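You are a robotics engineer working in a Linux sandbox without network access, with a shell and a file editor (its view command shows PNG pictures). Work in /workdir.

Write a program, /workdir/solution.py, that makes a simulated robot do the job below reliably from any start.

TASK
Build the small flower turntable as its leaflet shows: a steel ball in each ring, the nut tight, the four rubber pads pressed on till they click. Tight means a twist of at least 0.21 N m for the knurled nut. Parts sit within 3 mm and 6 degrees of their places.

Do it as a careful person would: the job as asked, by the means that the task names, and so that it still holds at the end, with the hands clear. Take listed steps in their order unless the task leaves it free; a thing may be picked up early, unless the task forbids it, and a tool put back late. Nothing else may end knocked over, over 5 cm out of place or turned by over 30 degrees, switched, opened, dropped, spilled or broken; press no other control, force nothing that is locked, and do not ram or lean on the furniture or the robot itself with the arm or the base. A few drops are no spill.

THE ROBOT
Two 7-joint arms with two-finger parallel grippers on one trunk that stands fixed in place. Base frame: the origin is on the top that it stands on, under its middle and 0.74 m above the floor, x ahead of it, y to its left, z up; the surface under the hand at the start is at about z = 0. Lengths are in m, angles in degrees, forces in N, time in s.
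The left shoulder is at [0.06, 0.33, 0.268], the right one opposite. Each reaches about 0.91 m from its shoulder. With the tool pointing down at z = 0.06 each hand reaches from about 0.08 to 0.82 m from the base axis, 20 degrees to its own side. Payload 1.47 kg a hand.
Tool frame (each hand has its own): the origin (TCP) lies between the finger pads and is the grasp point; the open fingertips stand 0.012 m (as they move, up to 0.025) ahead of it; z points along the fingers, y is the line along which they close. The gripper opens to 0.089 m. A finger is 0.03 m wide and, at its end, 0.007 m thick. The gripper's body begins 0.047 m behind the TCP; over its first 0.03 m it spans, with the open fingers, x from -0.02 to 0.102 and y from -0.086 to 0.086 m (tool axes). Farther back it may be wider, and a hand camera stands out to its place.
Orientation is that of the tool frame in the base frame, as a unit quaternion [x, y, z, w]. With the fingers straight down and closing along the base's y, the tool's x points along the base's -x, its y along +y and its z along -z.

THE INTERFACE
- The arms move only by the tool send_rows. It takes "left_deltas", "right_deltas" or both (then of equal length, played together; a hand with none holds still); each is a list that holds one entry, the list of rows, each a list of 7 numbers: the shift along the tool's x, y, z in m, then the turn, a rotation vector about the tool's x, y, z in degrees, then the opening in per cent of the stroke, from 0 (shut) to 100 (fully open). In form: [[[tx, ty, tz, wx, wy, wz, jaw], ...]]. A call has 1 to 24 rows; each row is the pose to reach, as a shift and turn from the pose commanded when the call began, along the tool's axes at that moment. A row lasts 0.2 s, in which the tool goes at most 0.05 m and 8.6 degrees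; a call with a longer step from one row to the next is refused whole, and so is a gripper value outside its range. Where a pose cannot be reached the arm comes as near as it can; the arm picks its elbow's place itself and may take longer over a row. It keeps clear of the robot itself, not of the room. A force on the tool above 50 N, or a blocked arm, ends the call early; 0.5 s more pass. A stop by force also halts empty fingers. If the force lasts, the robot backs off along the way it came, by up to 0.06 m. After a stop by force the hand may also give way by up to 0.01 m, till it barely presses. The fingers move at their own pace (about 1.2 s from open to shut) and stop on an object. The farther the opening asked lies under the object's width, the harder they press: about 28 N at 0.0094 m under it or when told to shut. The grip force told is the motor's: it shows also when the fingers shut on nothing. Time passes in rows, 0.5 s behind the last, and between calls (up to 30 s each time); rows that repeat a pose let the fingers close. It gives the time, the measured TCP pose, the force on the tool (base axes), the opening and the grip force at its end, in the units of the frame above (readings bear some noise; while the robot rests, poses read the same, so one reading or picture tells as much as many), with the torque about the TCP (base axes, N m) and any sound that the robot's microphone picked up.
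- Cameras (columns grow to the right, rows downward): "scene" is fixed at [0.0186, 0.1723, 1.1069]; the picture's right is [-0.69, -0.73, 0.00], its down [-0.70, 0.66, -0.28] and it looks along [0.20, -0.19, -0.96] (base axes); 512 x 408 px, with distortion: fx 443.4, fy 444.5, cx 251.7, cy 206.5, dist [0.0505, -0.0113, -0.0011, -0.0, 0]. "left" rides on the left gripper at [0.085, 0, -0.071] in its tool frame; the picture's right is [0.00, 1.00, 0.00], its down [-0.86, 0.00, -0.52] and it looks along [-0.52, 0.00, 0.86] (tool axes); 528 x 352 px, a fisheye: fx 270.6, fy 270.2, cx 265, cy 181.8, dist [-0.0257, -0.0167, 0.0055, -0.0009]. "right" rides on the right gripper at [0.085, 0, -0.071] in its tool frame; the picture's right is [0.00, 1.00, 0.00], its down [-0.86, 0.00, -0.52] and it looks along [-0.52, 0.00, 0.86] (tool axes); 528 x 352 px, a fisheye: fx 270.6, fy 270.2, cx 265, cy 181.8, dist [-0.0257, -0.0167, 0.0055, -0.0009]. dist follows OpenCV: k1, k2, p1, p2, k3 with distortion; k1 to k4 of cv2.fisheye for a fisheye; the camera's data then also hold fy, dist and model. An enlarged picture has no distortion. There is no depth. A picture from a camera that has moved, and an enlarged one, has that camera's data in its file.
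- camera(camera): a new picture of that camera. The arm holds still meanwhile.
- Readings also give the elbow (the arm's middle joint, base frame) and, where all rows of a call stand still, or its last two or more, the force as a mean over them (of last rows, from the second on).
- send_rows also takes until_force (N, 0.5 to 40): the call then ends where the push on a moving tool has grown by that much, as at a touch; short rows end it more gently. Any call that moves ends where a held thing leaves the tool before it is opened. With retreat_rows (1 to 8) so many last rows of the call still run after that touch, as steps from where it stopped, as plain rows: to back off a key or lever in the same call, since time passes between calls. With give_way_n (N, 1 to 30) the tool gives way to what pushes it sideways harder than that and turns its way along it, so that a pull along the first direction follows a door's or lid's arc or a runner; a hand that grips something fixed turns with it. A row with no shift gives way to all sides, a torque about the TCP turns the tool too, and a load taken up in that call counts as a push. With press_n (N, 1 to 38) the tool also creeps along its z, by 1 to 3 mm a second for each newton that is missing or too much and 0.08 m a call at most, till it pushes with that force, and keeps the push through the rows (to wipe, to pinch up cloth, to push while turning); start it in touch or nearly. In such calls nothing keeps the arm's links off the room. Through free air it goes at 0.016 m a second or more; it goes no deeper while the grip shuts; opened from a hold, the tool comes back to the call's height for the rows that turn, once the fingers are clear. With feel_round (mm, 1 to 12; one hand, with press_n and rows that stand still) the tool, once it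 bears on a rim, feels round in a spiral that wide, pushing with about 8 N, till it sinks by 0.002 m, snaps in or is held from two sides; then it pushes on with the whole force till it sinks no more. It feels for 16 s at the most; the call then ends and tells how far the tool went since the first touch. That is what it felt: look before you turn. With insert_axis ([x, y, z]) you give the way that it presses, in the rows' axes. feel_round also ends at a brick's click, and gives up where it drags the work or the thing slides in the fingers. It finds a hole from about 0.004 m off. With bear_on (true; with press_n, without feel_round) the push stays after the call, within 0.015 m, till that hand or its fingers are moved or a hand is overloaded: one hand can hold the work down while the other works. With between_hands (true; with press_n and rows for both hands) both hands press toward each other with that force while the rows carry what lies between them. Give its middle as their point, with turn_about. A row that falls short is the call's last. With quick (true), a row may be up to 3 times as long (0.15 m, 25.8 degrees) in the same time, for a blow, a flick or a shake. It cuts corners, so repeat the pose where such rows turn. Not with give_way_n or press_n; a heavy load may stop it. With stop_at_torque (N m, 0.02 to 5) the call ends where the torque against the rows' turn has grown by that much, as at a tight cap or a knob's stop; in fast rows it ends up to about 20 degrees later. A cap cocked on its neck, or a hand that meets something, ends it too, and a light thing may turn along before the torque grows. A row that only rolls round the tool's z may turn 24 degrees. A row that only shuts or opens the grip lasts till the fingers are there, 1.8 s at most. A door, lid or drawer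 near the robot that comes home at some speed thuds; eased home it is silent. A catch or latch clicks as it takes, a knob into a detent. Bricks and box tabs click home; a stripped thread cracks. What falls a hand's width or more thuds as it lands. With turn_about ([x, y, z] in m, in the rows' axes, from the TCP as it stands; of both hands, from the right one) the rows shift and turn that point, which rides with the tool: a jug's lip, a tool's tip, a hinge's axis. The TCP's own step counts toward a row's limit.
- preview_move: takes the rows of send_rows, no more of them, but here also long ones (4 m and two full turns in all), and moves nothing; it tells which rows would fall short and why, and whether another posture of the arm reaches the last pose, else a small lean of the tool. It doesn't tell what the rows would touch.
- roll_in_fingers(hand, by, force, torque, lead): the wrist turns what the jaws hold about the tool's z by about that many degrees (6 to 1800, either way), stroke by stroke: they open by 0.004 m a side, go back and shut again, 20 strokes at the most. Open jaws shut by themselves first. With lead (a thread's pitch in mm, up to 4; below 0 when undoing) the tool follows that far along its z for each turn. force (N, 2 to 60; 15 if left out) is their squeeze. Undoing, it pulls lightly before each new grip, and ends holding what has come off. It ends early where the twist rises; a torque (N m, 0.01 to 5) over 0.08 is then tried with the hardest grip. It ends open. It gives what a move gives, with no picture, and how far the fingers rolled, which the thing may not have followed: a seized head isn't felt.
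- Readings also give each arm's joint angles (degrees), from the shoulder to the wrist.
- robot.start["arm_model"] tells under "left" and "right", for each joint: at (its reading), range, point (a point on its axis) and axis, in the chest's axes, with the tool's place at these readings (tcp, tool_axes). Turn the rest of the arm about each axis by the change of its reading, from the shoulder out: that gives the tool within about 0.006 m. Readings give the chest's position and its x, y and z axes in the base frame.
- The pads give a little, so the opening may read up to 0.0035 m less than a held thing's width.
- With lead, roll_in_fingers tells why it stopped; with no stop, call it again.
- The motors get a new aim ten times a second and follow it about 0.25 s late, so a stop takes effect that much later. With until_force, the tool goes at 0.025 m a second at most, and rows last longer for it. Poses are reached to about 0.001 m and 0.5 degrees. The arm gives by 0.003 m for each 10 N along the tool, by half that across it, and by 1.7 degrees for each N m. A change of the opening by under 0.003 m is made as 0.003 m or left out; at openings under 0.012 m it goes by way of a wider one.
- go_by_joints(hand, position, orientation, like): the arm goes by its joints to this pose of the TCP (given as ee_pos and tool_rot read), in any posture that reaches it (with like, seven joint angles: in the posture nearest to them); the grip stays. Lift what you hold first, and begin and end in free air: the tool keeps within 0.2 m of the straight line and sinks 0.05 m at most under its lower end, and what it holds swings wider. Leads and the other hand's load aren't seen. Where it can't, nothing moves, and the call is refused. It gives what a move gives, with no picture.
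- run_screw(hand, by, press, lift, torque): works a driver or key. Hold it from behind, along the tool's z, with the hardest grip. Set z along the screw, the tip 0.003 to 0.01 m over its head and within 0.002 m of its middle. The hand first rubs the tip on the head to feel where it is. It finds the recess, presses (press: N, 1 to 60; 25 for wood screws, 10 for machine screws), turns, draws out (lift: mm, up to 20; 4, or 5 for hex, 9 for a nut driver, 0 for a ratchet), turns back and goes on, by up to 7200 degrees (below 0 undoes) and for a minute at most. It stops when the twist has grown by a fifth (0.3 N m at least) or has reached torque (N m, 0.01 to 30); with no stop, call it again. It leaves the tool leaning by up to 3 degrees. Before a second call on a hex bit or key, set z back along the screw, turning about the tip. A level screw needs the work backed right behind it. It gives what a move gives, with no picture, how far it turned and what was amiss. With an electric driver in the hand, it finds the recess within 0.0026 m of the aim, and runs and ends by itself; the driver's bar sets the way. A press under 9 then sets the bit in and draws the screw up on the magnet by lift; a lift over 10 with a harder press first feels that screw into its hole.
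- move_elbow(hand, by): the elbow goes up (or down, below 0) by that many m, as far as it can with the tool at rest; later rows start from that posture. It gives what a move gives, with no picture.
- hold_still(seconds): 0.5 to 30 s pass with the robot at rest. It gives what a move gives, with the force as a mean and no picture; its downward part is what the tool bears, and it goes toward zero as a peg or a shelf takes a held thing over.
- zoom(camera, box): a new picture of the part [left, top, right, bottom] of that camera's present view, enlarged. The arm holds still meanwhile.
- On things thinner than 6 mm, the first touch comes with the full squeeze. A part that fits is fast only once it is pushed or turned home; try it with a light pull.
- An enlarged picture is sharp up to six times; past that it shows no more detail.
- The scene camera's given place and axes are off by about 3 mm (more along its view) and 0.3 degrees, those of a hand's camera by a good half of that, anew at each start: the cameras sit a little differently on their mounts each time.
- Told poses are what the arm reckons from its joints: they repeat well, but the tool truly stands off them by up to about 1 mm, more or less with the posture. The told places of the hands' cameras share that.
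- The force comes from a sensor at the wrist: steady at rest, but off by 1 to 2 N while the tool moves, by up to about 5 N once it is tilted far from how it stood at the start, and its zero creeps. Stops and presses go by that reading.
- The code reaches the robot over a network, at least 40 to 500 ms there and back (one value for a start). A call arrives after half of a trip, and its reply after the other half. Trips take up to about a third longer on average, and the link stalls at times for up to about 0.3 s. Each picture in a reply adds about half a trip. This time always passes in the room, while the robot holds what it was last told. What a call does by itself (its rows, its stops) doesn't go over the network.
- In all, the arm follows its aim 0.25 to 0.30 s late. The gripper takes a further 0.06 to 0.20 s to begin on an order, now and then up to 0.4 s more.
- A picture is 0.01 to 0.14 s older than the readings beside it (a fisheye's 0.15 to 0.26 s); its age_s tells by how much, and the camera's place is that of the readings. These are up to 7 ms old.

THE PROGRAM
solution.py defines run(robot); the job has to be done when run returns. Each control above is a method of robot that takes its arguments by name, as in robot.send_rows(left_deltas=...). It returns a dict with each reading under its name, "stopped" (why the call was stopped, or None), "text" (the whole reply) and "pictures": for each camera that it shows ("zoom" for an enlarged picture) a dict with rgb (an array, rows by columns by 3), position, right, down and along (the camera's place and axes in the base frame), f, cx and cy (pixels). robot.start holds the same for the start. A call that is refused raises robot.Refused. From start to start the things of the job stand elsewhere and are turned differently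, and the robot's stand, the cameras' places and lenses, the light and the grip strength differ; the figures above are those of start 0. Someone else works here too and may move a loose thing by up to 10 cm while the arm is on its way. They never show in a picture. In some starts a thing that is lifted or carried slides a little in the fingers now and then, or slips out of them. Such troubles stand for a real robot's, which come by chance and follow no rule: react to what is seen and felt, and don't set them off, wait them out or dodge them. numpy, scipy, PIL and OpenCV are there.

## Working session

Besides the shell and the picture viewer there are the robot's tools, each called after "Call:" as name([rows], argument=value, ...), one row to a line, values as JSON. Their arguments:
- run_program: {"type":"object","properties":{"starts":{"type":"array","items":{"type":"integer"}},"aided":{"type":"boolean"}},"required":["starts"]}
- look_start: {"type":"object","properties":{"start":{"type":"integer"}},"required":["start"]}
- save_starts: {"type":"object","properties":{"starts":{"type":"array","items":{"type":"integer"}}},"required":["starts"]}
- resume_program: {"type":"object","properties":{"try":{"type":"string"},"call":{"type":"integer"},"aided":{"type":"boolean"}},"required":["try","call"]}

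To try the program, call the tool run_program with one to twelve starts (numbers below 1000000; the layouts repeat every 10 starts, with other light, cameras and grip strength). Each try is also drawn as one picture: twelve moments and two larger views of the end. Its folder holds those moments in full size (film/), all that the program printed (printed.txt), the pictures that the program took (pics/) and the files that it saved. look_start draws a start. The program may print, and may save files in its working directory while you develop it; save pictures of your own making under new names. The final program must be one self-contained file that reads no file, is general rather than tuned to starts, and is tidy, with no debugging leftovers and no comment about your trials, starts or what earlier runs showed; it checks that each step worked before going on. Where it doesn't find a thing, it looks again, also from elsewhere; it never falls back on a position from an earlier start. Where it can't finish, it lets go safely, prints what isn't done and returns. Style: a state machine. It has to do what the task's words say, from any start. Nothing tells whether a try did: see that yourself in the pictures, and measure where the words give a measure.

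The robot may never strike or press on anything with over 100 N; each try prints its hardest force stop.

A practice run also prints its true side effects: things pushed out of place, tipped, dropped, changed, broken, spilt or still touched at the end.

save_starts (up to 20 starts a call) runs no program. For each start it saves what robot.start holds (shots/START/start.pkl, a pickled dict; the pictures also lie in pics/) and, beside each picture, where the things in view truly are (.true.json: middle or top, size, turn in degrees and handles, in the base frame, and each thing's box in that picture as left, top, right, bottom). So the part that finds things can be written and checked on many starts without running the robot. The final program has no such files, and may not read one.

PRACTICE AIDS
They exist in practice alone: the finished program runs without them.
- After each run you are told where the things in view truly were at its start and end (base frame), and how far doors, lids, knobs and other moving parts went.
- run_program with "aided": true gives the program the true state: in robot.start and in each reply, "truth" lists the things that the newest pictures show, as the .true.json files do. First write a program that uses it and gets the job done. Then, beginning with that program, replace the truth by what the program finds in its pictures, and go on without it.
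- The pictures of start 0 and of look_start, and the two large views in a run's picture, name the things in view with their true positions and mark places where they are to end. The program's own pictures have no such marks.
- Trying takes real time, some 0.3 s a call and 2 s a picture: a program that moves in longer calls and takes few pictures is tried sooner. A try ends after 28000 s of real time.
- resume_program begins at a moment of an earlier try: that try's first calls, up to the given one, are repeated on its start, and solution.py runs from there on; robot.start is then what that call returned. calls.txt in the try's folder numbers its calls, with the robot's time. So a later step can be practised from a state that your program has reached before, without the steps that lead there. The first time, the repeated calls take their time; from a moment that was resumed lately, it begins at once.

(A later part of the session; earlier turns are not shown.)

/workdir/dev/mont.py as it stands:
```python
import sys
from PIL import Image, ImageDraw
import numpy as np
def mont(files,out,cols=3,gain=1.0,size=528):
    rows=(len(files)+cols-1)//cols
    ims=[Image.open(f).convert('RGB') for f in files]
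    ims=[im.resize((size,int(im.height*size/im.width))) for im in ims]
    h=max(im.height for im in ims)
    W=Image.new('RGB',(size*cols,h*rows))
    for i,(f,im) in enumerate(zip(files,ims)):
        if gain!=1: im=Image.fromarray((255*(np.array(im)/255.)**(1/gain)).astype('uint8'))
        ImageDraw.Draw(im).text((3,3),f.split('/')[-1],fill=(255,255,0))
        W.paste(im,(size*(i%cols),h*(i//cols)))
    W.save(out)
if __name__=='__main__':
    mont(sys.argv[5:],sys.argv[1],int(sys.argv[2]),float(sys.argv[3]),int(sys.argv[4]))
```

```bash
cd /workdir; awk '/== approach disc/{on=1} on' runs/027_start22/log.txt | grep -v glint | cut -c1-175 | head -150
```

```text
== approach disc t=641.8
   643.5 l go_by n=0  p=[309.3 -51.7 159.9] gap=88.8 F=[0.2, 0.2, -0.1] sw=-38 q4,7=[126, -90] out=0.377  
   647.0 l send_ n=14  p=[300.2 228.2  85.2] gap=51.5 F=[0.2, 0.2, -0.1] sw=-18 q4,7=[169, -94] out=0.422  
    fit#115 disc score 0.91 at [300.5  227.16  -0.59] moved [ 0.5   1.16 -0.59] yaw 76.4 tilt 0.0
== pick disc t=647.0
   648.6 l send_ n=3  p=[300.4 227.1  49.2] gap=51.5 F=[0.2, 0.1, 0.0] sw=-21 q4,7=[170, -92] out=0.416  
   652.4 l send_ n=16 {'until_force': 3.0} p=[300.7 227.2  22.4] gap=52.1 F=[0.0, 0.4, 0.7] sw=-25 q4,7=[171, -90] out=0.412 stopped in row 16 (left hand): TOUCH; the commande
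   653.3 l send_ n=1  p=[300.8 227.   26. ] gap=52.1 F=[0.1, 0.1, -0.1] sw=-24 q4,7=[171, -90] out=0.413  
   654.8 l send_ n=1  p=[300.7 227.2  26. ] gap=36.0 F=[0.0, 0.1, 1.7] sw=-24 q4,7=[171, -90] out=0.413  
   656.1 l send_ n=2  p=[300.3 227.1  42.6] gap=36.0 F=[0.1, 0.1, -2.2] sw=-21 q4,7=[170, -91] out=0.416  
== mount disc t=656.1
   660.0 l send_ n=16  p=[310.5 -50.9 103. ] gap=36.0 F=[0.2, 0.2, -2.6] sw=-18 q4,7=[130, -87] out=0.363  
   660.9 l send_ n=1  p=[310.6 -50.8 102.5] gap=36.0 F=[0.1, 0.0, -2.0] sw=-19 q4,7=[130, -88] out=0.363  
   664.1 l send_ n=13 {'until_force': 3.0} p=[310.3 -51.   77.8] gap=36.0 F=[0.1, 0.0, -1.9] sw=-16 q4,7=[131, -85] out=0.356  
    fit#116 disc score 0.27 at [310.57 -51.05  52.29] moved [ 0.34  0.04 -0.04] yaw 30.7 tilt 0.3
!! MOUNT: the disc has slid in the fingers.
== recover disc t=664.1
   665.7 l send_ n=3  p=[310.1 -51.1 109.1] gap=36.0 F=[0.0, 0.1, -2.1] sw=-19 q4,7=[130, -88] out=0.365  
== set_down disc t=665.7
   668.8 l send_ n=11  p=[240.4 140.9  45.7] gap=36.0 F=[0.2, 0.1, -1.9] sw=-13 q4,7=[170, -109] out=0.417  
   671.5 l send_ n=15 {'until_force': 3.0} p=[240.4 140.7  30.3] gap=36.0 F=[0.2, 0.1, -2.3] sw=-16 q4,7=[170, -108] out=0.406 stopped in row 10 (left hand): TOUCH; the comman
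   672.8 l send_ n=1  p=[240.5 140.5  30.4] gap=51.5 F=[0.1, 0.1, 0.0] sw=-16 q4,7=[170, -108] out=0.406  
   674.5 l send_ n=5  p=[240.2 140.6  80.1] gap=51.5 F=[0.0, 0.2, -0.3] sw=-8 q4,7=[169, -110] out=0.440  
== approach disc t=674.5
   675.8 l send_ n=3  p=[240.1 139.9  85.3] gap=51.5 F=[0.0, 0.0, -0.1] sw=-7 q4,7=[168, -109] out=0.443  
    fit#117 disc score 0.93 at [240.74 140.25  -0.25] moved [ 0.74  0.25 -0.25] yaw 39.5 tilt 0.0
== pick disc t=675.8
   677.3 l send_ n=3  p=[241.2 140.   48.5] gap=51.5 F=[-0.1, 0.0, -0.1] sw=-11 q4,7=[170, -109] out=0.419  
   681.2 l send_ n=16 {'until_force': 3.0} p=[241.6 139.8  22.3] gap=51.5 F=[0.3, 0.1, 0.5] sw=-16 q4,7=[170, -107] out=0.402 stopped in row 16 (left hand): TOUCH; the command
   682.1 l send_ n=1  p=[240.1 140.9  25.6] gap=51.5 F=[0.1, 0.2, -0.2] sw=-14 q4,7=[171, -107] out=0.405  
   683.6 l send_ n=1  p=[240.1 140.7  26.9] gap=36.0 F=[-0.5, 0.5, 2.5] sw=-14 q4,7=[171, -107] out=0.406  
   684.7 l send_ n=2  p=[239.7 140.   42.6] gap=36.0 F=[0.1, 0.2, -2.2] sw=-11 q4,7=[170, -108] out=0.417  
== mount disc t=684.7
   687.9 l send_ n=12  p=[310.  -50.9 102.7] gap=36.0 F=[-0.1, 0.3, -2.4] sw=-18 q4,7=[130, -87] out=0.363  
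   688.8 l send_ n=1  p=[310.1 -51.1 103.6] gap=36.0 F=[0.1, 0.1, -2.0] sw=-18 q4,7=[130, -88] out=0.364  
   692.1 l send_ n=13 {'until_force': 3.0} p=[310.3 -51.3  78.7] gap=36.0 F=[0.2, 0.2, -2.4] sw=-16 q4,7=[131, -85] out=0.356  
    fit#118 disc score 1.00 at [310.34 -51.48  52.13] moved [-0.1  -0.28 -0.08] yaw 29.4 tilt 0.3
    fit#119 pin score 0.96 at [310.06 -51.75  69.17] moved [-0.24 -0.57  0.  ] yaw 0.0 tilt 0.0
   693.2 l send_ n=1  p=[310.4 -51.4  78.9] gap=36.0 F=[0.3, 0.2, -2.4] sw=-16 q4,7=[131, -85] out=0.356  
   695.2 l send_ n=10 {'until_force': 4.0} p=[310.3 -52.6  70.7] gap=36.0 F=[0.1, -0.1, -2.1] sw=-15 q4,7=[130, -84] out=0.353 stopped in row 7 (left hand): TOUCH; the command
   712.5 l send_ n=2 {'press_n': 8, 'feel_round': 2} p=[310.8 -52.8  66.3] gap=36.0 F=[1.0, 2.1, 5.3] sw=-16 q4,7=[131, -84] out=0.352  
   718.5 l send_ n=2 {'press_n': 8, 'feel_round': 3} p=[308.3 -48.1  66.5] gap=36.0 F=[0.5, 0.4, -1.7] sw=-16 q4,7=[133, -84] out=0.356 stopped in row 2 (left hand): it sank a
   735.8 l send_ n=2 {'press_n': 8, 'feel_round': 5} p=[306.1 -49.3  65.3] gap=36.0 F=[0.1, 0.3, 5.9] sw=-17 q4,7=[133, -85] out=0.356  
!! MOUNT: the disc doesn't go home.
== recover disc t=735.8
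   737.3 l send_ n=4  p=[304.5 -48.  108.3] gap=36.0 F=[0.1, 0.1, -2.4] sw=-23 q4,7=[132, -90] out=0.369  
== set_down disc t=737.3
   740.8 l send_ n=13  p=[239.5 139.5  46.7] gap=36.0 F=[-0.1, 0.3, -2.2] sw=-12 q4,7=[170, -103] out=0.418  
   743.0 l send_ n=15 {'until_force': 3.0} p=[239.9 140.   35.2] gap=36.0 F=[0.0, 0.3, -2.1] sw=-14 q4,7=[170, -102] out=0.410 stopped in row 8 (left hand): TOUCH; the command
   744.3 l send_ n=1  p=[240.  139.8  35.2] gap=51.5 F=[0.0, 0.2, 0.0] sw=-14 q4,7=[170, -102] out=0.410  
   746.0 l send_ n=5  p=[239.7 140.   85.9] gap=51.5 F=[0.1, 0.1, -0.1] sw=-6 q4,7=[168, -104] out=0.444  
== approach disc t=746.0
   747.1 l send_ n=2  p=[239.9 139.8  85.4] gap=51.5 F=[0.0, 0.3, -0.1] sw=-6 q4,7=[168, -104] out=0.444  
    fit#120 disc score 0.93 at [239.9  139.61  -0.19] moved [-0.1  -0.39 -0.19] yaw 44.8 tilt 0.0
== pick disc t=747.1
   748.7 l send_ n=3  p=[240.3 139.1  49. ] gap=51.5 F=[-0.1, 0.1, -0.1] sw=-10 q4,7=[170, -103] out=0.421  
   752.5 l send_ n=16 {'until_force': 3.0} p=[240.  139.5  22.4] gap=51.5 F=[0.0, 0.4, 0.8] sw=-14 q4,7=[170, -101] out=0.403 stopped in row 16 (left hand): TOUCH; the command
   753.4 l send_ n=1  p=[239.8 139.6  26.1] gap=51.5 F=[0.1, 0.3, -0.2] sw=-12 q4,7=[170, -102] out=0.406  
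   755.2 l send_ n=1  p=[239.9 139.5  26.1] gap=36.0 F=[-0.5, 0.5, -0.2] sw=-12 q4,7=[170, -102] out=0.406  
   756.3 l send_ n=2  p=[240.2 139.6  42.6] gap=36.0 F=[0.3, 0.1, -2.3] sw=-9 q4,7=[170, -103] out=0.418  
== mount disc t=756.3
   759.4 l send_ n=12  p=[310.1 -51.3 102.1] gap=36.0 F=[0.0, 0.0, -2.3] sw=-15 q4,7=[130, -88] out=0.362  
   760.4 l send_ n=1  p=[309.7 -50.8 102.9] gap=36.0 F=[0.2, 0.0, -2.2] sw=-15 q4,7=[130, -88] out=0.363  
   761.2 l send_ n=1  p=[310.6 -51.4 103. ] gap=36.0 F=[0.2, 0.2, -2.3] sw=-15 q4,7=[130, -88] out=0.362  
   764.6 l send_ n=13 {'until_force': 3.0} p=[310.1 -51.1  80.3] gap=36.0 F=[0.2, 0.1, -2.2] sw=-14 q4,7=[131, -86] out=0.356 stopped in row 13 (left hand): TOUCH; the command
!! MOUNT: the disc doesn't go over the spindle.
== recover disc t=764.6
   765.9 l send_ n=3  p=[310.1 -51.3 110.5] gap=36.0 F=[0.0, 0.0, -2.3] sw=-16 q4,7=[130, -89] out=0.365  
== set_down disc t=765.9
   769.1 l send_ n=12  p=[240.6 139.6  46.4] gap=36.0 F=[0.1, -0.1, -2.3] sw=-6 q4,7=[170, -112] out=0.422  
   771.8 l send_ n=15 {'until_force': 3.0} p=[240.2 139.6  31.7] gap=36.0 F=[0.3, 0.1, -2.1] sw=-8 q4,7=[170, -111] out=0.412 stopped in row 10 (left hand): TOUCH; the command
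   773.1 l send_ n=1  p=[240.3 139.5  31.7] gap=51.5 F=[0.2, 0.2, -0.1] sw=-8 q4,7=[170, -111] out=0.412  
   774.8 l send_ n=5  p=[240.  140.2  81.3] gap=51.5 F=[0.2, 0.0, -0.2] sw=-1 q4,7=[168, -112] out=0.446  
== approach disc t=774.8
   776.0 l go_by n=0  p=[239.8 140.2  81.5] gap=51.5 F=[0.0, 0.1, -0.2] sw=-22 q4,7=[168, -119] out=0.425  
   777.1 l send_ n=2  p=[239.6 140.1  85.6] gap=51.5 F=[0.1, 0.2, 0.1] sw=-21 q4,7=[168, -118] out=0.427  
    fit#121 disc score 0.92 at [240.25 139.51  -0.38] moved [ 0.25 -0.49 -0.38] yaw 34.9 tilt 0.0
== pick disc t=777.1
   778.7 l send_ n=3  p=[240.3 139.7  48.8] gap=51.5 F=[0.0, 0.1, -0.3] sw=-26 q4,7=[169, -118] out=0.407  
   782.5 l send_ n=16 {'until_force': 3.0} p=[241.1 138.5  22.3] gap=51.5 F=[-0.3, -0.1, 0.4] sw=-32 q4,7=[170, -115] out=0.393 stopped in row 16 (left hand): TOUCH; the comma
   783.4 l send_ n=1  p=[239.4 140.4  26.2] gap=51.5 F=[0.3, 0.3, -0.2] sw=-30 q4,7=[170, -116] out=0.396  
   784.9 l send_ n=1  p=[239.2 140.5  26.3] gap=36.0 F=[-0.8, 0.3, 2.9] sw=-30 q4,7=[170, -116] out=0.396  
   786.0 l send_ n=2  p=[239.5 140.5  41.9] gap=36.0 F=[0.3, 0.4, -2.3] sw=-26 q4,7=[170, -118] out=0.405  
== mount disc t=786.0
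   789.4 l send_ n=12  p=[310.2 -51.4 103.3] gap=36.0 F=[0.0, -0.1, -2.1] sw=-38 q4,7=[130, -85] out=0.370  
   790.3 l send_ n=1  p=[310.3 -51.2 103.1] gap=36.0 F=[-0.1, 0.1, -2.3] sw=-38 q4,7=[130, -85] out=0.370  
   793.6 l send_ n=13 {'until_force': 3.0} p=[309.6 -50.9  77.9] gap=36.0 F=[0.1, 0.1, -2.2] sw=-34 q4,7=[131, -81] out=0.364  
    fit#122 disc score 1.00 at [310.22 -50.78  51.79] moved [ 0.25  0.06 -0.12] yaw 29.1 tilt 0.1
    fit#123 pin score 0.27 at [311.4  -51.78  69.17] moved [ 1.1  -0.59  0.  ] yaw 0.0 tilt 0.0
!! MOUNT: the pin isn't under the disc.
== recover disc t=793.6
   795.1 l send_ n=3  p=[309.4 -50.8 110.4] gap=36.0 F=[-0.1, 0.1, -2.7] sw=-39 q4,7=[130, -86] out=0.372  
== set_down disc t=795.1
   798.2 l send_ n=11  p=[239.9 140.2  46.2] gap=36.0 F=[0.2, -0.1, -2.2] sw=-28 q4,7=[170, -113] out=0.405  
   801.4 l send_ n=15 {'until_force': 3.0} p=[240.  140.2  26.4] gap=36.0 F=[0.1, 0.0, -2.4] sw=-32 q4,7=[170, -112] out=0.394 stopped in row 13 (left hand): TOUCH; the comman
   802.6 l send_ n=1  p=[240.  140.2  26.4] gap=51.5 F=[0.1, 0.1, -0.1] sw=-32 q4,7=[170, -112] out=0.394  
   804.3 l send_ n=5  p=[239.5 139.9  76.5] gap=51.5 F=[0.2, 0.2, 0.1] sw=-21 q4,7=[169, -113] out=0.424  
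== approach disc t=804.3
   805.7 l send_ n=3  p=[240.1 139.5  85.6] gap=51.5 F=[0.0, 0.3, 0.0] sw=-20 q4,7=[168, -113] out=0.428  
    fit#124 disc score 0.92 at [240.69 140.25  -0.26] moved [ 0.69  0.25 -0.26] yaw 39.8 tilt 0.0
== pick disc t=805.7
   807.3 l send_ n=3  p=[241.  140.7  48.3] gap=51.5 F=[0.1, 0.2, -0.1] sw=-25 q4,7=[169, -112] out=0.408  
   808.2 l send_ n=1  p=[241.  140.6  48.6] gap=51.5 F=[0.2, 0.3, -0.2] sw=-25 q4,7=[169, -112] out=0.408  
   812.0 l send_ n=16 {'until_force': 3.0} p=[241.2 139.2  22.2] gap=51.5 F=[0.1, 0.1, 0.3] sw=-32 q4,7=[170, -110] out=0.393 stopped in row 16 (left hand): TOUCH; the command
   812.9 l send_ n=1  p=[240.  141.1  25.3] gap=51.5 F=[0.1, 0.0, 0.0] sw=-30 q4,7=[170, -111] out=0.396  
   814.4 l send_ n=1  p=[240.4 140.9  26.3] gap=36.0 F=[0.6, 0.1, -0.2] sw=-29 q4,7=[170, -111] out=0.397  
   815.4 l send_ n=2  p=[239.3 140.4  42.3] gap=36.0 F=[0.3, 0.2, -2.4] sw=-24 q4,7=[170, -112] out=0.406  
== mount disc t=815.4
   817.0 l send_ n=12  p=[262.4  80.3  82.9] gap=25.7 F=[0.4, 0.2, 0.0] sw=-30 q4,7=[157, -108] out=0.399 stopped in row 5 (left hand): the held thing left the tool; the comma
!! MOUNT: the disc slipped out of the fingers.
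== recover disc t=817.0
   818.1 l send_ n=1  p=[262.5  80.   82.9] gap=33.7 F=[0.0, 0.1, 0.0] sw=-30 q4,7=[157, -108] out=0.399  
   819.8 l send_ n=5  p=[262.1  80.2 140.5] gap=33.7 F=[0.0, 0.1, -0.2] sw=-21 q4,7=[154, -110] out=0.420  
== calibrate disc t=819.8
== inspect disc t=819.8
   822.1 l send_ n=8  p=[310.7 -51.5 159.4] gap=33.7 F=[-0.2, 0.1, -0.1] sw=-36 q4,7=[126, -91] out=0.377  
    fit#125 base score 0.81 at [307.07 -48.44  -0.04] moved [ 0.77  0.74 -0.21] yaw 0.0 tilt 0.0
    fit#126 cage score 0.86 at [306.77 -48.28  20.02] moved [-0.3   0.16 -0.15] yaw 28.1 tilt 0.0
    fit#127 disc score 0.12 at [307.48 -48.75  36.07] moved [ 0.42 -0.31 -0.1 ] yaw 0.6 tilt 0.0
== approach ball t=822.1
   826.5 l send_ n=14  p=[329.9 219.9 401. ] gap=33.7 F=[0.3, 0.1, 0.0] sw=-25 q4,7=[118, -81] out=0.400  
   827.8 l go_by n=0  p=[299.6 330.6 520.2] gap=33.7 F=[0.2, 0.2, -0.5] sw=-20 q4,7=[95, -96] out=0.398  
== inspect ball t=827.8
   831.6 r send_ n=15  p=[306.4 -48.6 160.2] gap=88.8 F=[-0.6, 0.7, 0.5] sw=-53 q4,7=[142, -102] out=0.383  
    fit#128 base score 0.86 at [307.19 -49.54   0.61] moved [0.12 0.9  0.04] yaw 0.0 tilt 0.0
    fit#129 cage score 0.86 at [306.96 -49.1   20.44] moved [-0.23  0.44 -0.13] yaw 28.2 tilt 0.0
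== approach ball t=831.6
   833.5 r go_by n=0  p=[306.2 -48.8 160.3] gap=88.8 F=[0.0, 0.7, -0.2] sw=-23 q4,7=[142, -96] out=0.406  
   837.9 r send_ n=18  p=[ 361.8 -491.8   98.2] gap=28.1 F=[-0.2, 0.8, 0.0] sw=-33 q4,7=[153, -89] out=0.430  
    fit#130 ball block score 1.00 at [ 327.15 -434.32    0.48] moved [0.15 0.68 0.48] yaw 50.9 tilt 0.0
== approach ball t=837.9
== search ball t=837.9
   843.3 r send_ n=22  p=[317.5  48.5 329.9] gap=28.1 F=[-0.5, 0.5, 0.2] sw=-12 q4,7=[103, -105] out=0.393  
   845.0 r send_ n=1  p=[317.3  48.7 329.5] gap=88.4 F=[-0.6, 0.7, 0.0] sw=-12 q4,7=[103, -105] out=0.392  
    fit#131 ball score 0.45 at [308.79 122.89   0.11] moved [-0.41 -0.11  0.11] yaw 0.0 tilt 0.0
    fit#132 ball score 0.39 at [309.82 125.72  -0.32] moved [-0.08 -0.08 -0.32] yaw 0.0 tilt 0.0
    fit#133 ball score 0.51 at [306.24 124.66   0.01] moved [-0.86 -0.44  0.01] yaw 0.0 tilt 0.0
    fit#134 ball score 0.46 at [309.26 122.94   0.02] moved [0.06 0.64 0.02] yaw 0.0 tilt 0.0
    fit#135 ball score 0.29 at [304.57 -24.29  20.02] moved [-0.03  0.01  0.02] yaw 0.0 tilt 0.0
    fit#136 ball score 0.26 at [303.81 -22.23  20.08] moved [-0.09 -0.73  0.08] yaw 0.0 tilt 0.0
    fit#137 ball score 0.23 at [304.45 -21.04  19.98] moved [-0.15 -2.34 -0.02] yaw 0.0 tilt 0.0
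    fit#138 ball score 0.25 at [303.85 -23.62  19.98] moved [ 0.65 -0.72 -0.02] yaw 0.0 tilt 0.0
    fit#139 ball score 0.28 at [284.4  -49.82  19.82] moved [ 0.4  -0.52 -0.18] yaw 0.0 tilt 0.0
    fit#140 ball score 0.25 at [284.49 -47.52  20.15] moved [-0.21 -1.02  0.15] yaw 0.0 tilt 0.0
    fit#141 ball score 0.38 at [286.17 -54.89  20.11] moved [ 0.07 -0.69  0.11] yaw 0.0 tilt 0.0
    fit#142 ball score 0.28 at [284.4  -49.82  19.82] moved [ 0.4  -0.52 -0.18] yaw 0.0 tilt 0.0
    fit#143 ball score 0.28 at [288.65 -32.44  20.14] moved [-0.15  0.26  0.14] yaw 0.0 tilt 0.0
    fit#144 ball score 0.30 at [287.14 -31.15  19.93] moved [ 0.44 -0.55 -0.07] yaw 0.0 tilt 0.0
    fit#145 ball score 0.33 at [285.95 -38.44  19.79] moved [-0.05 -0.84 -0.21] yaw 0.0 tilt 0.0
    fit#146 ball score 0.29 at [288.78 -31.56  19.94] moved [-0.02 -0.26 -0.06] yaw 0.0 tilt 0.0
```

```bash
cd /workdir/runs/027_start22; python3 ../../dev/mont.py /tmp/m.png 4 1.5 420 f116_disc.jpg f118_disc.jpg f119_pin.jpg f123_pin.jpg f125_base.jpg f126_cage.jpg f129_cage.jpg $(ls f11[0-4]_cage.jpg | tail -1); grep -B32 "== approach disc t=641" log.txt | cut -c1-150
```

```text
   602.3 r send_ n=1  p=[ 300.  -329.6  520. ] gap=88.8 F=[-0.2, 0.5, -0.3] sw=-21 q4,7=[95, -96] out=0.398  
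   603.2 r go_by n=0  p=[ 300.  -329.6  520. ] gap=88.8 F=[-0.3, 0.4, -0.3] sw=-21 q4,7=[95, -96] out=0.398  
   604.8 r go_by n=0  p=[320.1 -68.4 353.1] gap=88.8 F=[-0.1, 0.4, 0.2] sw=-22 q4,7=[124, -66] out=0.421  
   607.2 r go_by n=0  p=[ 320.3 -241.3  355.3] gap=88.8 F=[-0.4, 0.9, -0.1] sw=-20 q4,7=[132, -90] out=0.395  
   608.7 r go_by n=0  p=[ 320.2 -395.1  357.8] gap=88.8 F=[-0.4, 0.3, -0.2] sw=-23 q4,7=[129, -112] out=0.382  
   611.2 r go_by n=0  p=[ 300.1 -329.9  519.4] gap=88.8 F=[-0.2, 0.5, 0.3] sw=-28 q4,7=[95, -98] out=0.389  
   613.0 l go_by n=0  p=[320.   67.8 352.4] gap=88.8 F=[0.1, 0.1, 0.1] sw=-22 q4,7=[124, -66] out=0.420  
   614.6 l go_by n=0  p=[319.7 241.7 355.6] gap=88.8 F=[0.2, 0.1, 0.4] sw=-20 q4,7=[132, -90] out=0.396  
   616.3 l go_by n=0  p=[320.2 394.6 358.3] gap=88.8 F=[0.0, -0.2, -0.2] sw=-23 q4,7=[129, -111] out=0.381  
   618.1 l go_by n=0  p=[300.5 330.2 520.2] gap=88.8 F=[0.0, -0.2, 0.0] sw=-28 q4,7=[95, -99] out=0.389  
     disc [300. 228.   0.] 75
     ball block [ 327. -435.    0.] 50
     nut [ 481.5 -303.     0. ] 0
     pad [459.   22.5   0. ] 0
     pad [477.  187.5   0. ] 0
     pad [532.5 150.    0. ] 0
     pad [508.5 252.    0. ] 0
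     washer [ 477. -180.    0.] 0
    walls (np.float64(-0.6459999999999999), np.float64(0.5560000000000012))
== calibrate ball t=618.1
== inspect ball t=618.1
   641.8 l send_ n=17  p=[309.3 -51.5 159.7] gap=88.8 F=[0.0, 0.1, 0.2] sw=-61 q4,7=[126, -89] out=0.381  
    fit#113 base score 0.82 at [310.3  -51.18  -0.01] moved [ 1.3  -0.18 -0.18] yaw 0.0 tilt 0.0
    fit#114 cage score 0.84 at [310.36 -51.87  20.05] moved [ 0.06 -0.69 -0.12] yaw 29.3 tilt 0.0
    glint 0.58 at [362.64 -21.86  20.17]
    glint 0.69 at [326.57   6.57  20.17]
    glint 0.64 at [280.97   1.16  20.17]
    glint 0.65 at [252.55 -34.91  20.17]
    glint 0.66 at [257.95 -80.51  20.17]
    glint 0.44 at [ 294.02 -108.93   20.17]
    glint 0.57 at [ 339.63 -103.53   20.17]
    glint 0.54 at [368.05 -67.46  20.17]
== approach disc t=641.8
```

View /tmp/m.png

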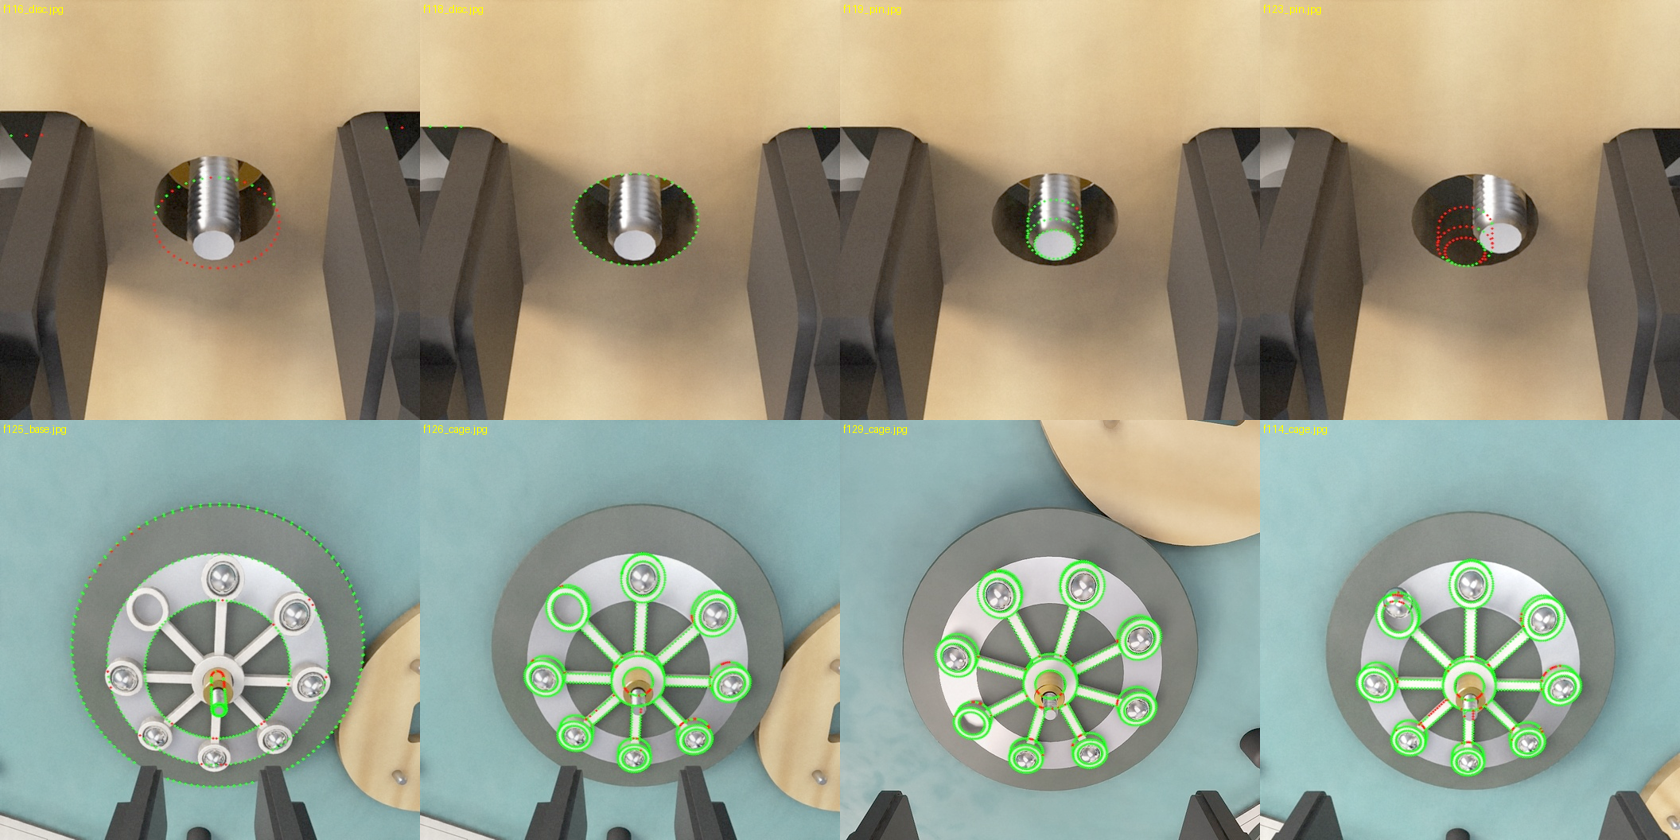

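```bash
cd /workdir; awk '/== search disc/{on=1} on' runs/027_start22/log.txt | grep -v glint | cut -c1-150 | head -60; echo; awk '/share 0.80/{on=1} on' runs/027_start27/log.txt | grep -v "glint\|fit#" | cut -c1-150 | awk '/== search/{n++} n>=1' | grep -v "n=1 " | head -70
```

```text
== search disc t=894.8
   899.1 r send_ n=16  p=[  11.  -167.3  329. ] gap=24.4 F=[-0.4, 0.6, 0.1] sw=0 q4,7=[138, 66] out=0.560  
   900.9 r send_ n=1  p=[  11.2 -167.3  329. ] gap=88.8 F=[-0.4, 0.7, 0.0] sw=0 q4,7=[138, 66] out=0.560  
   902.4 r go_by n=0  p=[  11.1 -167.1  329.1] gap=88.8 F=[-0.4, 0.7, 0.2] sw=8 q4,7=[139, 73] out=0.584  
   903.5 r go_by n=0  p=[  11.1 -167.2  329. ] gap=88.8 F=[-0.4, 0.6, 0.1] sw=8 q4,7=[139, 73] out=0.584  
   904.6 r go_by n=0  p=[  11.2 -167.3  329. ] gap=88.8 F=[-0.2, 0.4, 0.1] sw=7 q4,7=[139, 72] out=0.582  
   905.6 r go_by n=0  p=[  11.2 -167.3  329. ] gap=88.8 F=[-0.2, 0.6, 0.1] sw=7 q4,7=[139, 72] out=0.582  
   906.8 r go_by n=0  p=[  11.2 -167.4  328.9] gap=88.8 F=[-0.1, 0.5, 0.2] sw=6 q4,7=[138, 71] out=0.580  
   907.9 r go_by n=0  p=[  11.3 -167.4  328.8] gap=88.8 F=[-0.1, 0.6, 0.2] sw=6 q4,7=[138, 71] out=0.580  
   908.9 r go_by n=0  p=[  11.3 -167.4  328.8] gap=88.8 F=[-0.1, 0.6, 0.2] sw=6 q4,7=[138, 71] out=0.580  
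   910.0 r go_by n=0  p=[  11.2 -167.4  328.9] gap=88.8 F=[0.0, 0.6, 0.2] sw=6 q4,7=[138, 71] out=0.578  
   911.1 r go_by n=0  p=[  11.2 -167.3  328.9] gap=88.8 F=[-0.1, 0.7, -0.1] sw=8 q4,7=[139, 73] out=0.584  
   912.2 r go_by n=0  p=[  11.2 -167.4  328.8] gap=88.8 F=[0.1, 0.7, 0.0] sw=8 q4,7=[139, 73] out=0.584  
   913.4 r go_by n=0  p=[  11.2 -167.4  328.8] gap=88.8 F=[0.0, 0.6, -0.1] sw=8 q4,7=[139, 73] out=0.584  
   914.5 r go_by n=0  p=[  11.2 -167.4  328.8] gap=88.8 F=[-0.1, 0.7, 0.0] sw=7 q4,7=[139, 72] out=0.581  
   915.8 r go_by n=0  p=[  11.2 -167.4  328.8] gap=88.8 F=[-0.4, 0.6, 0.2] sw=7 q4,7=[139, 72] out=0.581  
   916.8 r go_by n=0  p=[  11.2 -167.5  328.8] gap=88.8 F=[-0.2, 0.3, -0.1] sw=6 q4,7=[138, 71] out=0.579  
   918.0 r go_by n=0  p=[  11.2 -167.4  328.8] gap=88.8 F=[-0.2, 0.5, -0.1] sw=6 q4,7=[138, 71] out=0.579  
!! SEARCH: the disc is nowhere to be seen.
== recover disc t=918.0
== survey disc t=918.0
   919.0 r go_by n=0  p=[  11.1 -167.5  328.8] gap=88.8 F=[0.0, 0.2, -0.2] sw=6 q4,7=[138, 71] out=0.577  
!! SURVEY: the right arm finds no way.
== recover disc t=919.0
== calibrate disc t=919.0
== inspect disc t=919.0
   920.3 r go_by n=0  p=[  11.2 -167.3  328.9] gap=88.8 F=[-0.4, 0.4, 0.0] sw=8 q4,7=[139, 73] out=0.584  
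!! INSPECT: the right arm finds no way.
== recover disc t=920.3
== calibrate disc t=920.3
== inspect disc t=920.3
   921.4 r go_by n=0  p=[  11.2 -167.4  328.8] gap=88.8 F=[-0.1, 0.6, 0.0] sw=8 q4,7=[139, 73] out=0.584  
!! INSPECT: the right arm finds no way.
== recover disc t=921.4
== survey disc t=921.4
   922.4 r go_by n=0  p=[  11.2 -167.4  328.8] gap=88.8 F=[-0.1, 0.4, -0.1] sw=8 q4,7=[139, 73] out=0.584  
!! SURVEY: the right arm finds no way.
== recover disc t=922.4
== calibrate disc t=922.4
== inspect disc t=922.4
   923.5 r go_by n=0  p=[  11.2 -167.4  328.9] gap=88.8 F=[0.0, 0.5, -0.2] sw=8 q4,7=[139, 72] out=0.582  
!! INSPECT: the right arm finds no way.
== recover disc t=923.5
   924.6 r go_by n=0  p=[  11.2 -167.5  328.8] gap=88.8 F=[-0.1, 0.7, -0.4] sw=7 q4,7=[139, 72] out=0.580  
!! While leaving: the right arm finds no way.
!! Not done: disc (1 to go), washer (1 to go), nut (1 to go), pad (4 to go), tightening the nut, pressing the pads home.

== search ball t=371.9
   374.7 r send_ n=9  p=[305.9 -74.3 330.6] gap=12.8 F=[-0.4, -0.3, 0.1] sw=-6 q4,7=[134, -49] out=0.450  
   379.7 r send_ n=6  p=[ 337.  -156.5  330.9] gap=88.4 F=[-0.3, -0.3, 0.1] sw=-6 q4,7=[137, -45] out=0.443  
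   384.4 r send_ n=9  p=[353.4  37.1 330.4] gap=88.4 F=[-0.3, -0.5, 0.3] sw=-20 q4,7=[116, -36] out=0.408  
   389.4 r send_ n=10  p=[ 202.3 -156.5  331.2] gap=88.8 F=[-0.7, -0.6, 0.5] sw=21 q4,7=[142, -90] out=0.521  
   393.0 r go_by n=0  p=[ 202.3 -156.   331.3] gap=88.8 F=[-0.3, -0.5, 0.1] sw=-20 q4,7=[140, -107] out=0.414  
   395.4 r send_ n=9  p=[216.6  53.6 330. ] gap=88.8 F=[-0.4, -0.6, 0.4] sw=-56 q4,7=[116, -96] out=0.377  
   398.8 r go_by n=0  p=[216.6  53.1 329.9] gap=88.4 F=[-0.7, -0.5, 0.1] sw=-25 q4,7=[118, -89] out=0.409  
   402.3 r send_ n=14  p=[ 550.1 -165.   330.1] gap=88.8 F=[-0.3, -0.6, 0.3] sw=-24 q4,7=[97, -79] out=0.423  
   406.2 r send_ n=9  p=[567.   37.1 330.9] gap=88.8 F=[-0.1, -0.6, 0.3] sw=-12 q4,7=[63, -68] out=0.362  
   411.9 r send_ n=15  p=[ 338.5 -357.5  329.3] gap=88.8 F=[-0.1, -0.3, 0.3] sw=-22 q4,7=[138, -81] out=0.376  
   416.6 r send_ n=9  p=[ 329.7 -220.1  399.8] gap=88.4 F=[-0.1, -0.9, 0.1] sw=-27 q4,7=[119, -82] out=0.396  
   417.9 r go_by n=0  p=[ 299.6 -330.4  520.1] gap=88.8 F=[-0.5, -0.6, 0.5] sw=-20 q4,7=[95, -97] out=0.398  
   422.7 l send_ n=21  p=[313.6 266.6 330.3] gap=88.8 F=[-0.2, 0.5, 0.1] sw=-80 q4,7=[141, 5] out=0.214  
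   426.7 l go_by n=0  p=[313.5 266.9 330. ] gap=88.8 F=[0.0, 0.4, 0.0] sw=-24 q4,7=[143, 35] out=0.393  
   432.1 l send_ n=24  p=[327.4 226.4 400.1] gap=88.8 F=[-0.2, -0.2, -0.5] sw=30 q4,7=[121, -50] out=0.495  
   433.5 l send_ n=4  p=[329.7 219.6 400.1] gap=88.8 F=[0.0, 0.1, -0.3] sw=36 q4,7=[119, -64] out=0.501  
   435.2 l go_by n=0  p=[299.3 330.1 520.1] gap=88.8 F=[0.2, 0.3, 0.1] sw=-20 q4,7=[95, -96] out=0.398  
   440.6 r send_ n=24  p=[ 261.5 -296.5  435. ] gap=88.8 F=[-0.1, -0.6, 0.4] sw=-79 q4,7=[121, 5] out=0.211  
   444.7 r send_ n=17  p=[ 226.3 -267.7  330.4] gap=88.4 F=[-0.4, 0.2, 0.7] sw=-124 q4,7=[129, 77] out=0.091  
   449.5 r go_by n=0  p=[ 226.5 -267.8  330.6] gap=88.4 F=[-0.8, -1.0, 0.2] sw=-27 q4,7=[136, 153] out=0.388  
   455.0 r send_ n=24  p=[ 268.2 -248.2  330.8] gap=88.8 F=[-0.2, -0.6, 0.5] sw=21 q4,7=[141, 81] out=0.515  
   460.4 r send_ n=24  p=[ 308.9 -229.5  375.2] gap=88.8 F=[-0.1, -0.6, 0.8] sw=77 q4,7=[128, -2] out=0.589  
   463.4 r send_ n=12  p=[ 329.7 -220.   400.2] gap=88.8 F=[-0.2, -0.3, 0.2] sw=104 q4,7=[118, -43] out=0.589  
   465.9 r go_by n=0  p=[ 300.2 -329.3  520.3] gap=88.4 F=[-0.3, -0.4, 0.3] sw=-21 q4,7=[95, -96] out=0.397  
   471.4 l send_ n=24  p=[259.9 295.9 432.2] gap=88.8 F=[0.1, 0.1, -0.1] sw=-80 q4,7=[121, 8] out=0.207  
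   475.2 l send_ n=16  p=[226.5 267.6 330.9] gap=88.8 F=[-0.5, 0.8, 0.1] sw=-124 q4,7=[129, 77] out=0.091  
   480.0 l go_by n=0  p=[226.8 267.7 330.8] gap=88.8 F=[0.0, 1.0, 0.2] sw=-27 q4,7=[136, 153] out=0.388  
   483.7 l send_ n=13  p=[582.1 243.6 331.4] gap=88.8 F=[0.0, 0.5, 0.3] sw=-36 q4,7=[73, 140] out=0.428  
   490.5 l send_ n=24  p=[461.1 232.3 331.2] gap=88.8 F=[0.0, 0.8, -0.4] sw=-28 q4,7=[120, 32] out=0.408  
   495.9 l send_ n=24  p=[340.6 221.  400.5] gap=88.8 F=[0.4, 0.3, -0.5] sw=10 q4,7=[118, -63] out=0.459  
   496.9 l send_ n=2  p=[329.5 220.1 400.1] gap=88.8 F=[0.1, 0.6, 0.0] sw=13 q4,7=[119, -70] out=0.467  
   498.3 l go_by n=0  p=[299.8 329.8 520.1] gap=88.8 F=[-0.1, 0.6, -0.3] sw=-21 q4,7=[95, -96] out=0.398  
   503.7 r send_ n=24  p=[ 313.1 -468.2  365.1] gap=88.8 F=[-0.7, -0.6, 0.3] sw=-66 q4,7=[137, -13] out=0.266  
   504.9 r send_ n=3  p=[ 313.1 -467.7  331.2] gap=88.8 F=[-0.4, -0.8, 0.1] sw=-67 q4,7=[143, -14] out=0.260  
   508.6 r go_by n=0  p=[ 313.  -468.1  330.7] gap=88.4 F=[-0.4, -0.6, 0.2] sw=-25 q4,7=[144, 3] out=0.351  
   514.0 r send_ n=24  p=[ 239.  -466.7  331. ] gap=88.8 F=[-0.2, -0.5, 0.3] sw=-86 q4,7=[139, 85] out=0.228  
   515.4 r send_ n=4  p=[ 227.  -467.2  330.2] gap=88.4 F=[-0.2, -1.0, 0.4] sw=-94 q4,7=[138, 97] out=0.218  
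   519.4 r go_by n=0  p=[ 227.1 -467.6  329.8] gap=88.4 F=[-0.2, -0.5, 0.4] sw=-28 q4,7=[137, 123] out=0.355  
   522.6 r send_ n=13  p=[ 582.7 -441.8  328.6] gap=88.8 F=[-0.2, -0.5, 0.2] sw=-27 q4,7=[80, 116] out=0.454  
!! SEARCH: the ball is nowhere to be seen.
== recover ball t=523.4
== calibrate ball t=523.4
== inspect ball t=523.4
   529.4 r send_ n=19  p=[337.3 -50.1 162. ] gap=88.8 F=[0.0, -0.3, 0.3] sw=-21 q4,7=[138, 99] out=0.404  
== approach ball t=529.4
   533.6 r send_ n=15  p=[ 289.9 -391.1   98.9] gap=28.4 F=[0.0, -0.5, 0.3] sw=-30 q4,7=[172, 100] out=0.377  
== pick ball t=533.6
   535.0 r send_ n=3  p=[ 289.2 -391.9   54.6] gap=28.4 F=[-0.3, -0.1, 0.5] sw=-31 q4,7=[175, 100] out=0.394  
   538.5 r send_ n=11 {'until_force': 3.0} p=[ 289.2 -392.1   39. ] gap=28.4 F=[-0.5, -0.3, 1.2] sw=-31 q4,7=[176, 100] out=0.402 stopped in row 11 (r
   541.5 r send_ n=2  p=[ 288.9 -392.2   56. ] gap=16.0 F=[-0.1, -0.6, 0.6] sw=-31 q4,7=[175, 100] out=0.393  
== mount ball t=541.5
   546.6 r send_ n=22  p=[321.3   7.8  87.4] gap=16.0 F=[0.1, -1.0, 0.4] sw=-20 q4,7=[137, 102] out=0.374  
   549.6 r send_ n=2  p=[322.9   8.1  60.6] gap=16.0 F=[-0.1, -0.6, 0.0] sw=-16 q4,7=[137, 107] out=0.366  
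   551.3 r send_ n=8 {'until_force': 4.0} p=[323.3   8.9  54.1] gap=16.0 F=[-0.5, -0.6, 0.9] sw=-15 q4,7=[137, 108] out=0.364 stopped in row 6 (right 
   553.9 r send_ n=4  p=[322.8   8.1  94.2] gap=24.4 F=[-0.3, -0.7, 0.5] sw=-19 q4,7=[136, 102] out=0.374  
== inspect ball t=553.9
   556.0 r send_ n=7  p=[337.7 -51.1 160.3] gap=24.4 F=[-0.6, -0.7, 0.5] sw=-18 q4,7=[139, 99] out=0.405  
== approach ball t=556.0
== search ball t=556.0
   559.8 r send_ n=14  p=[ 305.9 -329.1  330. ] gap=24.4 F=[-0.6, -0.3, 0.7] sw=-21 q4,7=[136, 107] out=0.398  
   565.1 r send_ n=7  p=[ 370.9 -233.8  330.7] gap=88.8 F=[0.0, -0.7, 0.2] sw=-26 q4,7=[125, 107] out=0.408  
   569.8 r send_ n=9  p=[ 402.4 -444.3  330.3] gap=88.8 F=[-0.2, -0.6, 0.6] sw=-28 q4,7=[120, 109] out=0.408  
   574.7 r send_ n=10  p=[ 226.3 -266.3  330.5] gap=88.8 F=[-0.3, -0.8, 0.3] sw=-36 q4,7=[136, 149] out=0.365  
   579.5 r send_ n=9  p=[ 226.6 -467.6  330.6] gap=88.8 F=[-0.5, -0.8, 0.7] sw=-22 q4,7=[137, 125] out=0.367  
   585.3 r send_ n=14  p=[ 567.4 -237.5  330.7] gap=88.8 F=[-0.2, -0.4, 0.5] sw=-22 q4,7=[82, 125] out=0.419  
   589.5 r send_ n=9  p=[ 597.9 -454.3  331.8] gap=88.8 F=[-0.3, -0.2, 0.2] sw=-21 q4,7=[69, 128] out=0.460  
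   595.7 r send_ n=16  p=[353.3 -36.1 331.6] gap=88.8 F=[-0.3, -0.5, 0.6] sw=-20 q4,7=[106, 125] out=0.396  
   600.8 r send_ n=9  p=[550.3 -34.3 330.1] gap=88.8 F=[-0.4, -0.5, 0.3] sw=-13 q4,7=[60, 132] out=0.344  
   604.5 r send_ n=11  p=[357.4 139.4 328.5] gap=88.8 F=[-0.5, -0.6, 0.7] sw=-5 q4,7=[66, 135] out=0.294  
```

```bash
cd /workdir; grep -B48 "== search disc" runs/027_start22/log.txt | grep -v "glint" | cut -c1-130 | grep -v "n=1 " | tail -32
```

```text
    fit#176 ball score 0.31 at [288.14 -36.8   19.86] moved [-0.56  0.3  -0.14] yaw 0.0 tilt 0.0
    fit#177 ball score 0.35 at [294.13 -28.38  19.71] moved [ 0.53 -0.38 -0.29] yaw 0.0 tilt 0.0
    fit#178 ball score 0.25 at [289.97 -31.4   20.01] moved [-0.83 -0.6   0.01] yaw 0.0 tilt 0.0
   860.5 r send_ n=11  p=[ 226.9 -133.3  330.8] gap=88.4 F=[-0.3, 0.9, 0.2] sw=-1 q4,7=[134, -125] out=0.460  
    fit#179 ball score 0.75 at [  74.63 -184.17   -0.5 ] moved [-1.07  0.53 -0.5 ] yaw 0.0 tilt 0.0
== approach ball t=861.4
   863.7 r go_by n=0  p=[ 227.  -133.   330.9] gap=88.4 F=[-0.1, 0.7, 0.2] sw=-18 q4,7=[133, -130] out=0.425  
   869.3 r send_ n=19  p=[  73.7 -186.7   91.3] gap=28.1 F=[-0.1, 0.6, 0.3] sw=-10 q4,7=[172, -15] out=0.528  
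    fit#180 ball score 0.94 at [  74.88 -183.87    0.08] moved [0.25 0.3  0.08] yaw 0.0 tilt 0.0
== pick ball t=869.3
   871.3 r send_ n=3  p=[  73.5 -185.2   48.3] gap=28.1 F=[-0.5, 0.9, -0.1] sw=17 q4,7=[177, -4] out=0.517  
   876.1 r send_ n=12 {'until_force': 3.0} p=[  74.2 -185.6   28.5] gap=28.1 F=[-0.2, 0.5, 0.9] sw=21 q4,7=[178, -2] out=0.494 sto
   879.5 r send_ n=2  p=[  74.  -185.6   48.3] gap=15.8 F=[-0.3, 0.7, -0.2] sw=24 q4,7=[177, -3] out=0.520  
== mount ball t=879.5
   882.9 r send_ n=13  p=[ 284.2 -112.3   89.5] gap=15.8 F=[-0.8, 0.4, -0.2] sw=4 q4,7=[159, -6] out=0.429  
    fit#181 ball score 0.67 at [ 289.88 -106.93   59.89] moved [ 0.19  0.29 -0.15] yaw -136.5 tilt 0.4
    fit#182 cage score 0.96 at [307.03 -48.91  20.57] moved [-0.15  0.63  0.  ] yaw 28.2 tilt 0.0
   885.3 r send_ n=2  p=[ 282.6 -112.4   62.2] gap=15.8 F=[-0.2, 1.3, -0.4] sw=2 q4,7=[161, -5] out=0.416  
   889.1 r send_ n=8 {'until_force': 4.0} p=[ 283.8 -112.    54. ] gap=15.8 F=[-0.6, 0.6, 0.8] sw=1 q4,7=[161, -4] out=0.411 stopp
   891.7 r send_ n=4  p=[ 283.2 -112.1   94.4] gap=24.4 F=[-0.5, 1.1, 0.3] sw=5 q4,7=[159, -7] out=0.431  
== inspect ball t=891.7
   892.9 r go_by n=0  p=[ 283.4 -111.9   95. ] gap=24.4 F=[-0.2, 0.8, 0.1] sw=-21 q4,7=[159, -13] out=0.413  
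   894.8 r send_ n=6  p=[307.4 -50.1 160.1] gap=24.4 F=[-0.2, 0.9, 0.0] sw=-25 q4,7=[142, -6] out=0.406  
    fit#183 base score 0.84 at [306.81 -49.63   0.57] moved [-0.38 -0.09 -0.  ] yaw 0.0 tilt 0.0
    fit#184 cage score 0.83 at [307.17 -48.97  20.43] moved [ 0.36  0.66 -0.14] yaw 28.3 tilt 0.0
== approach disc t=894.8
== search disc t=894.8
```

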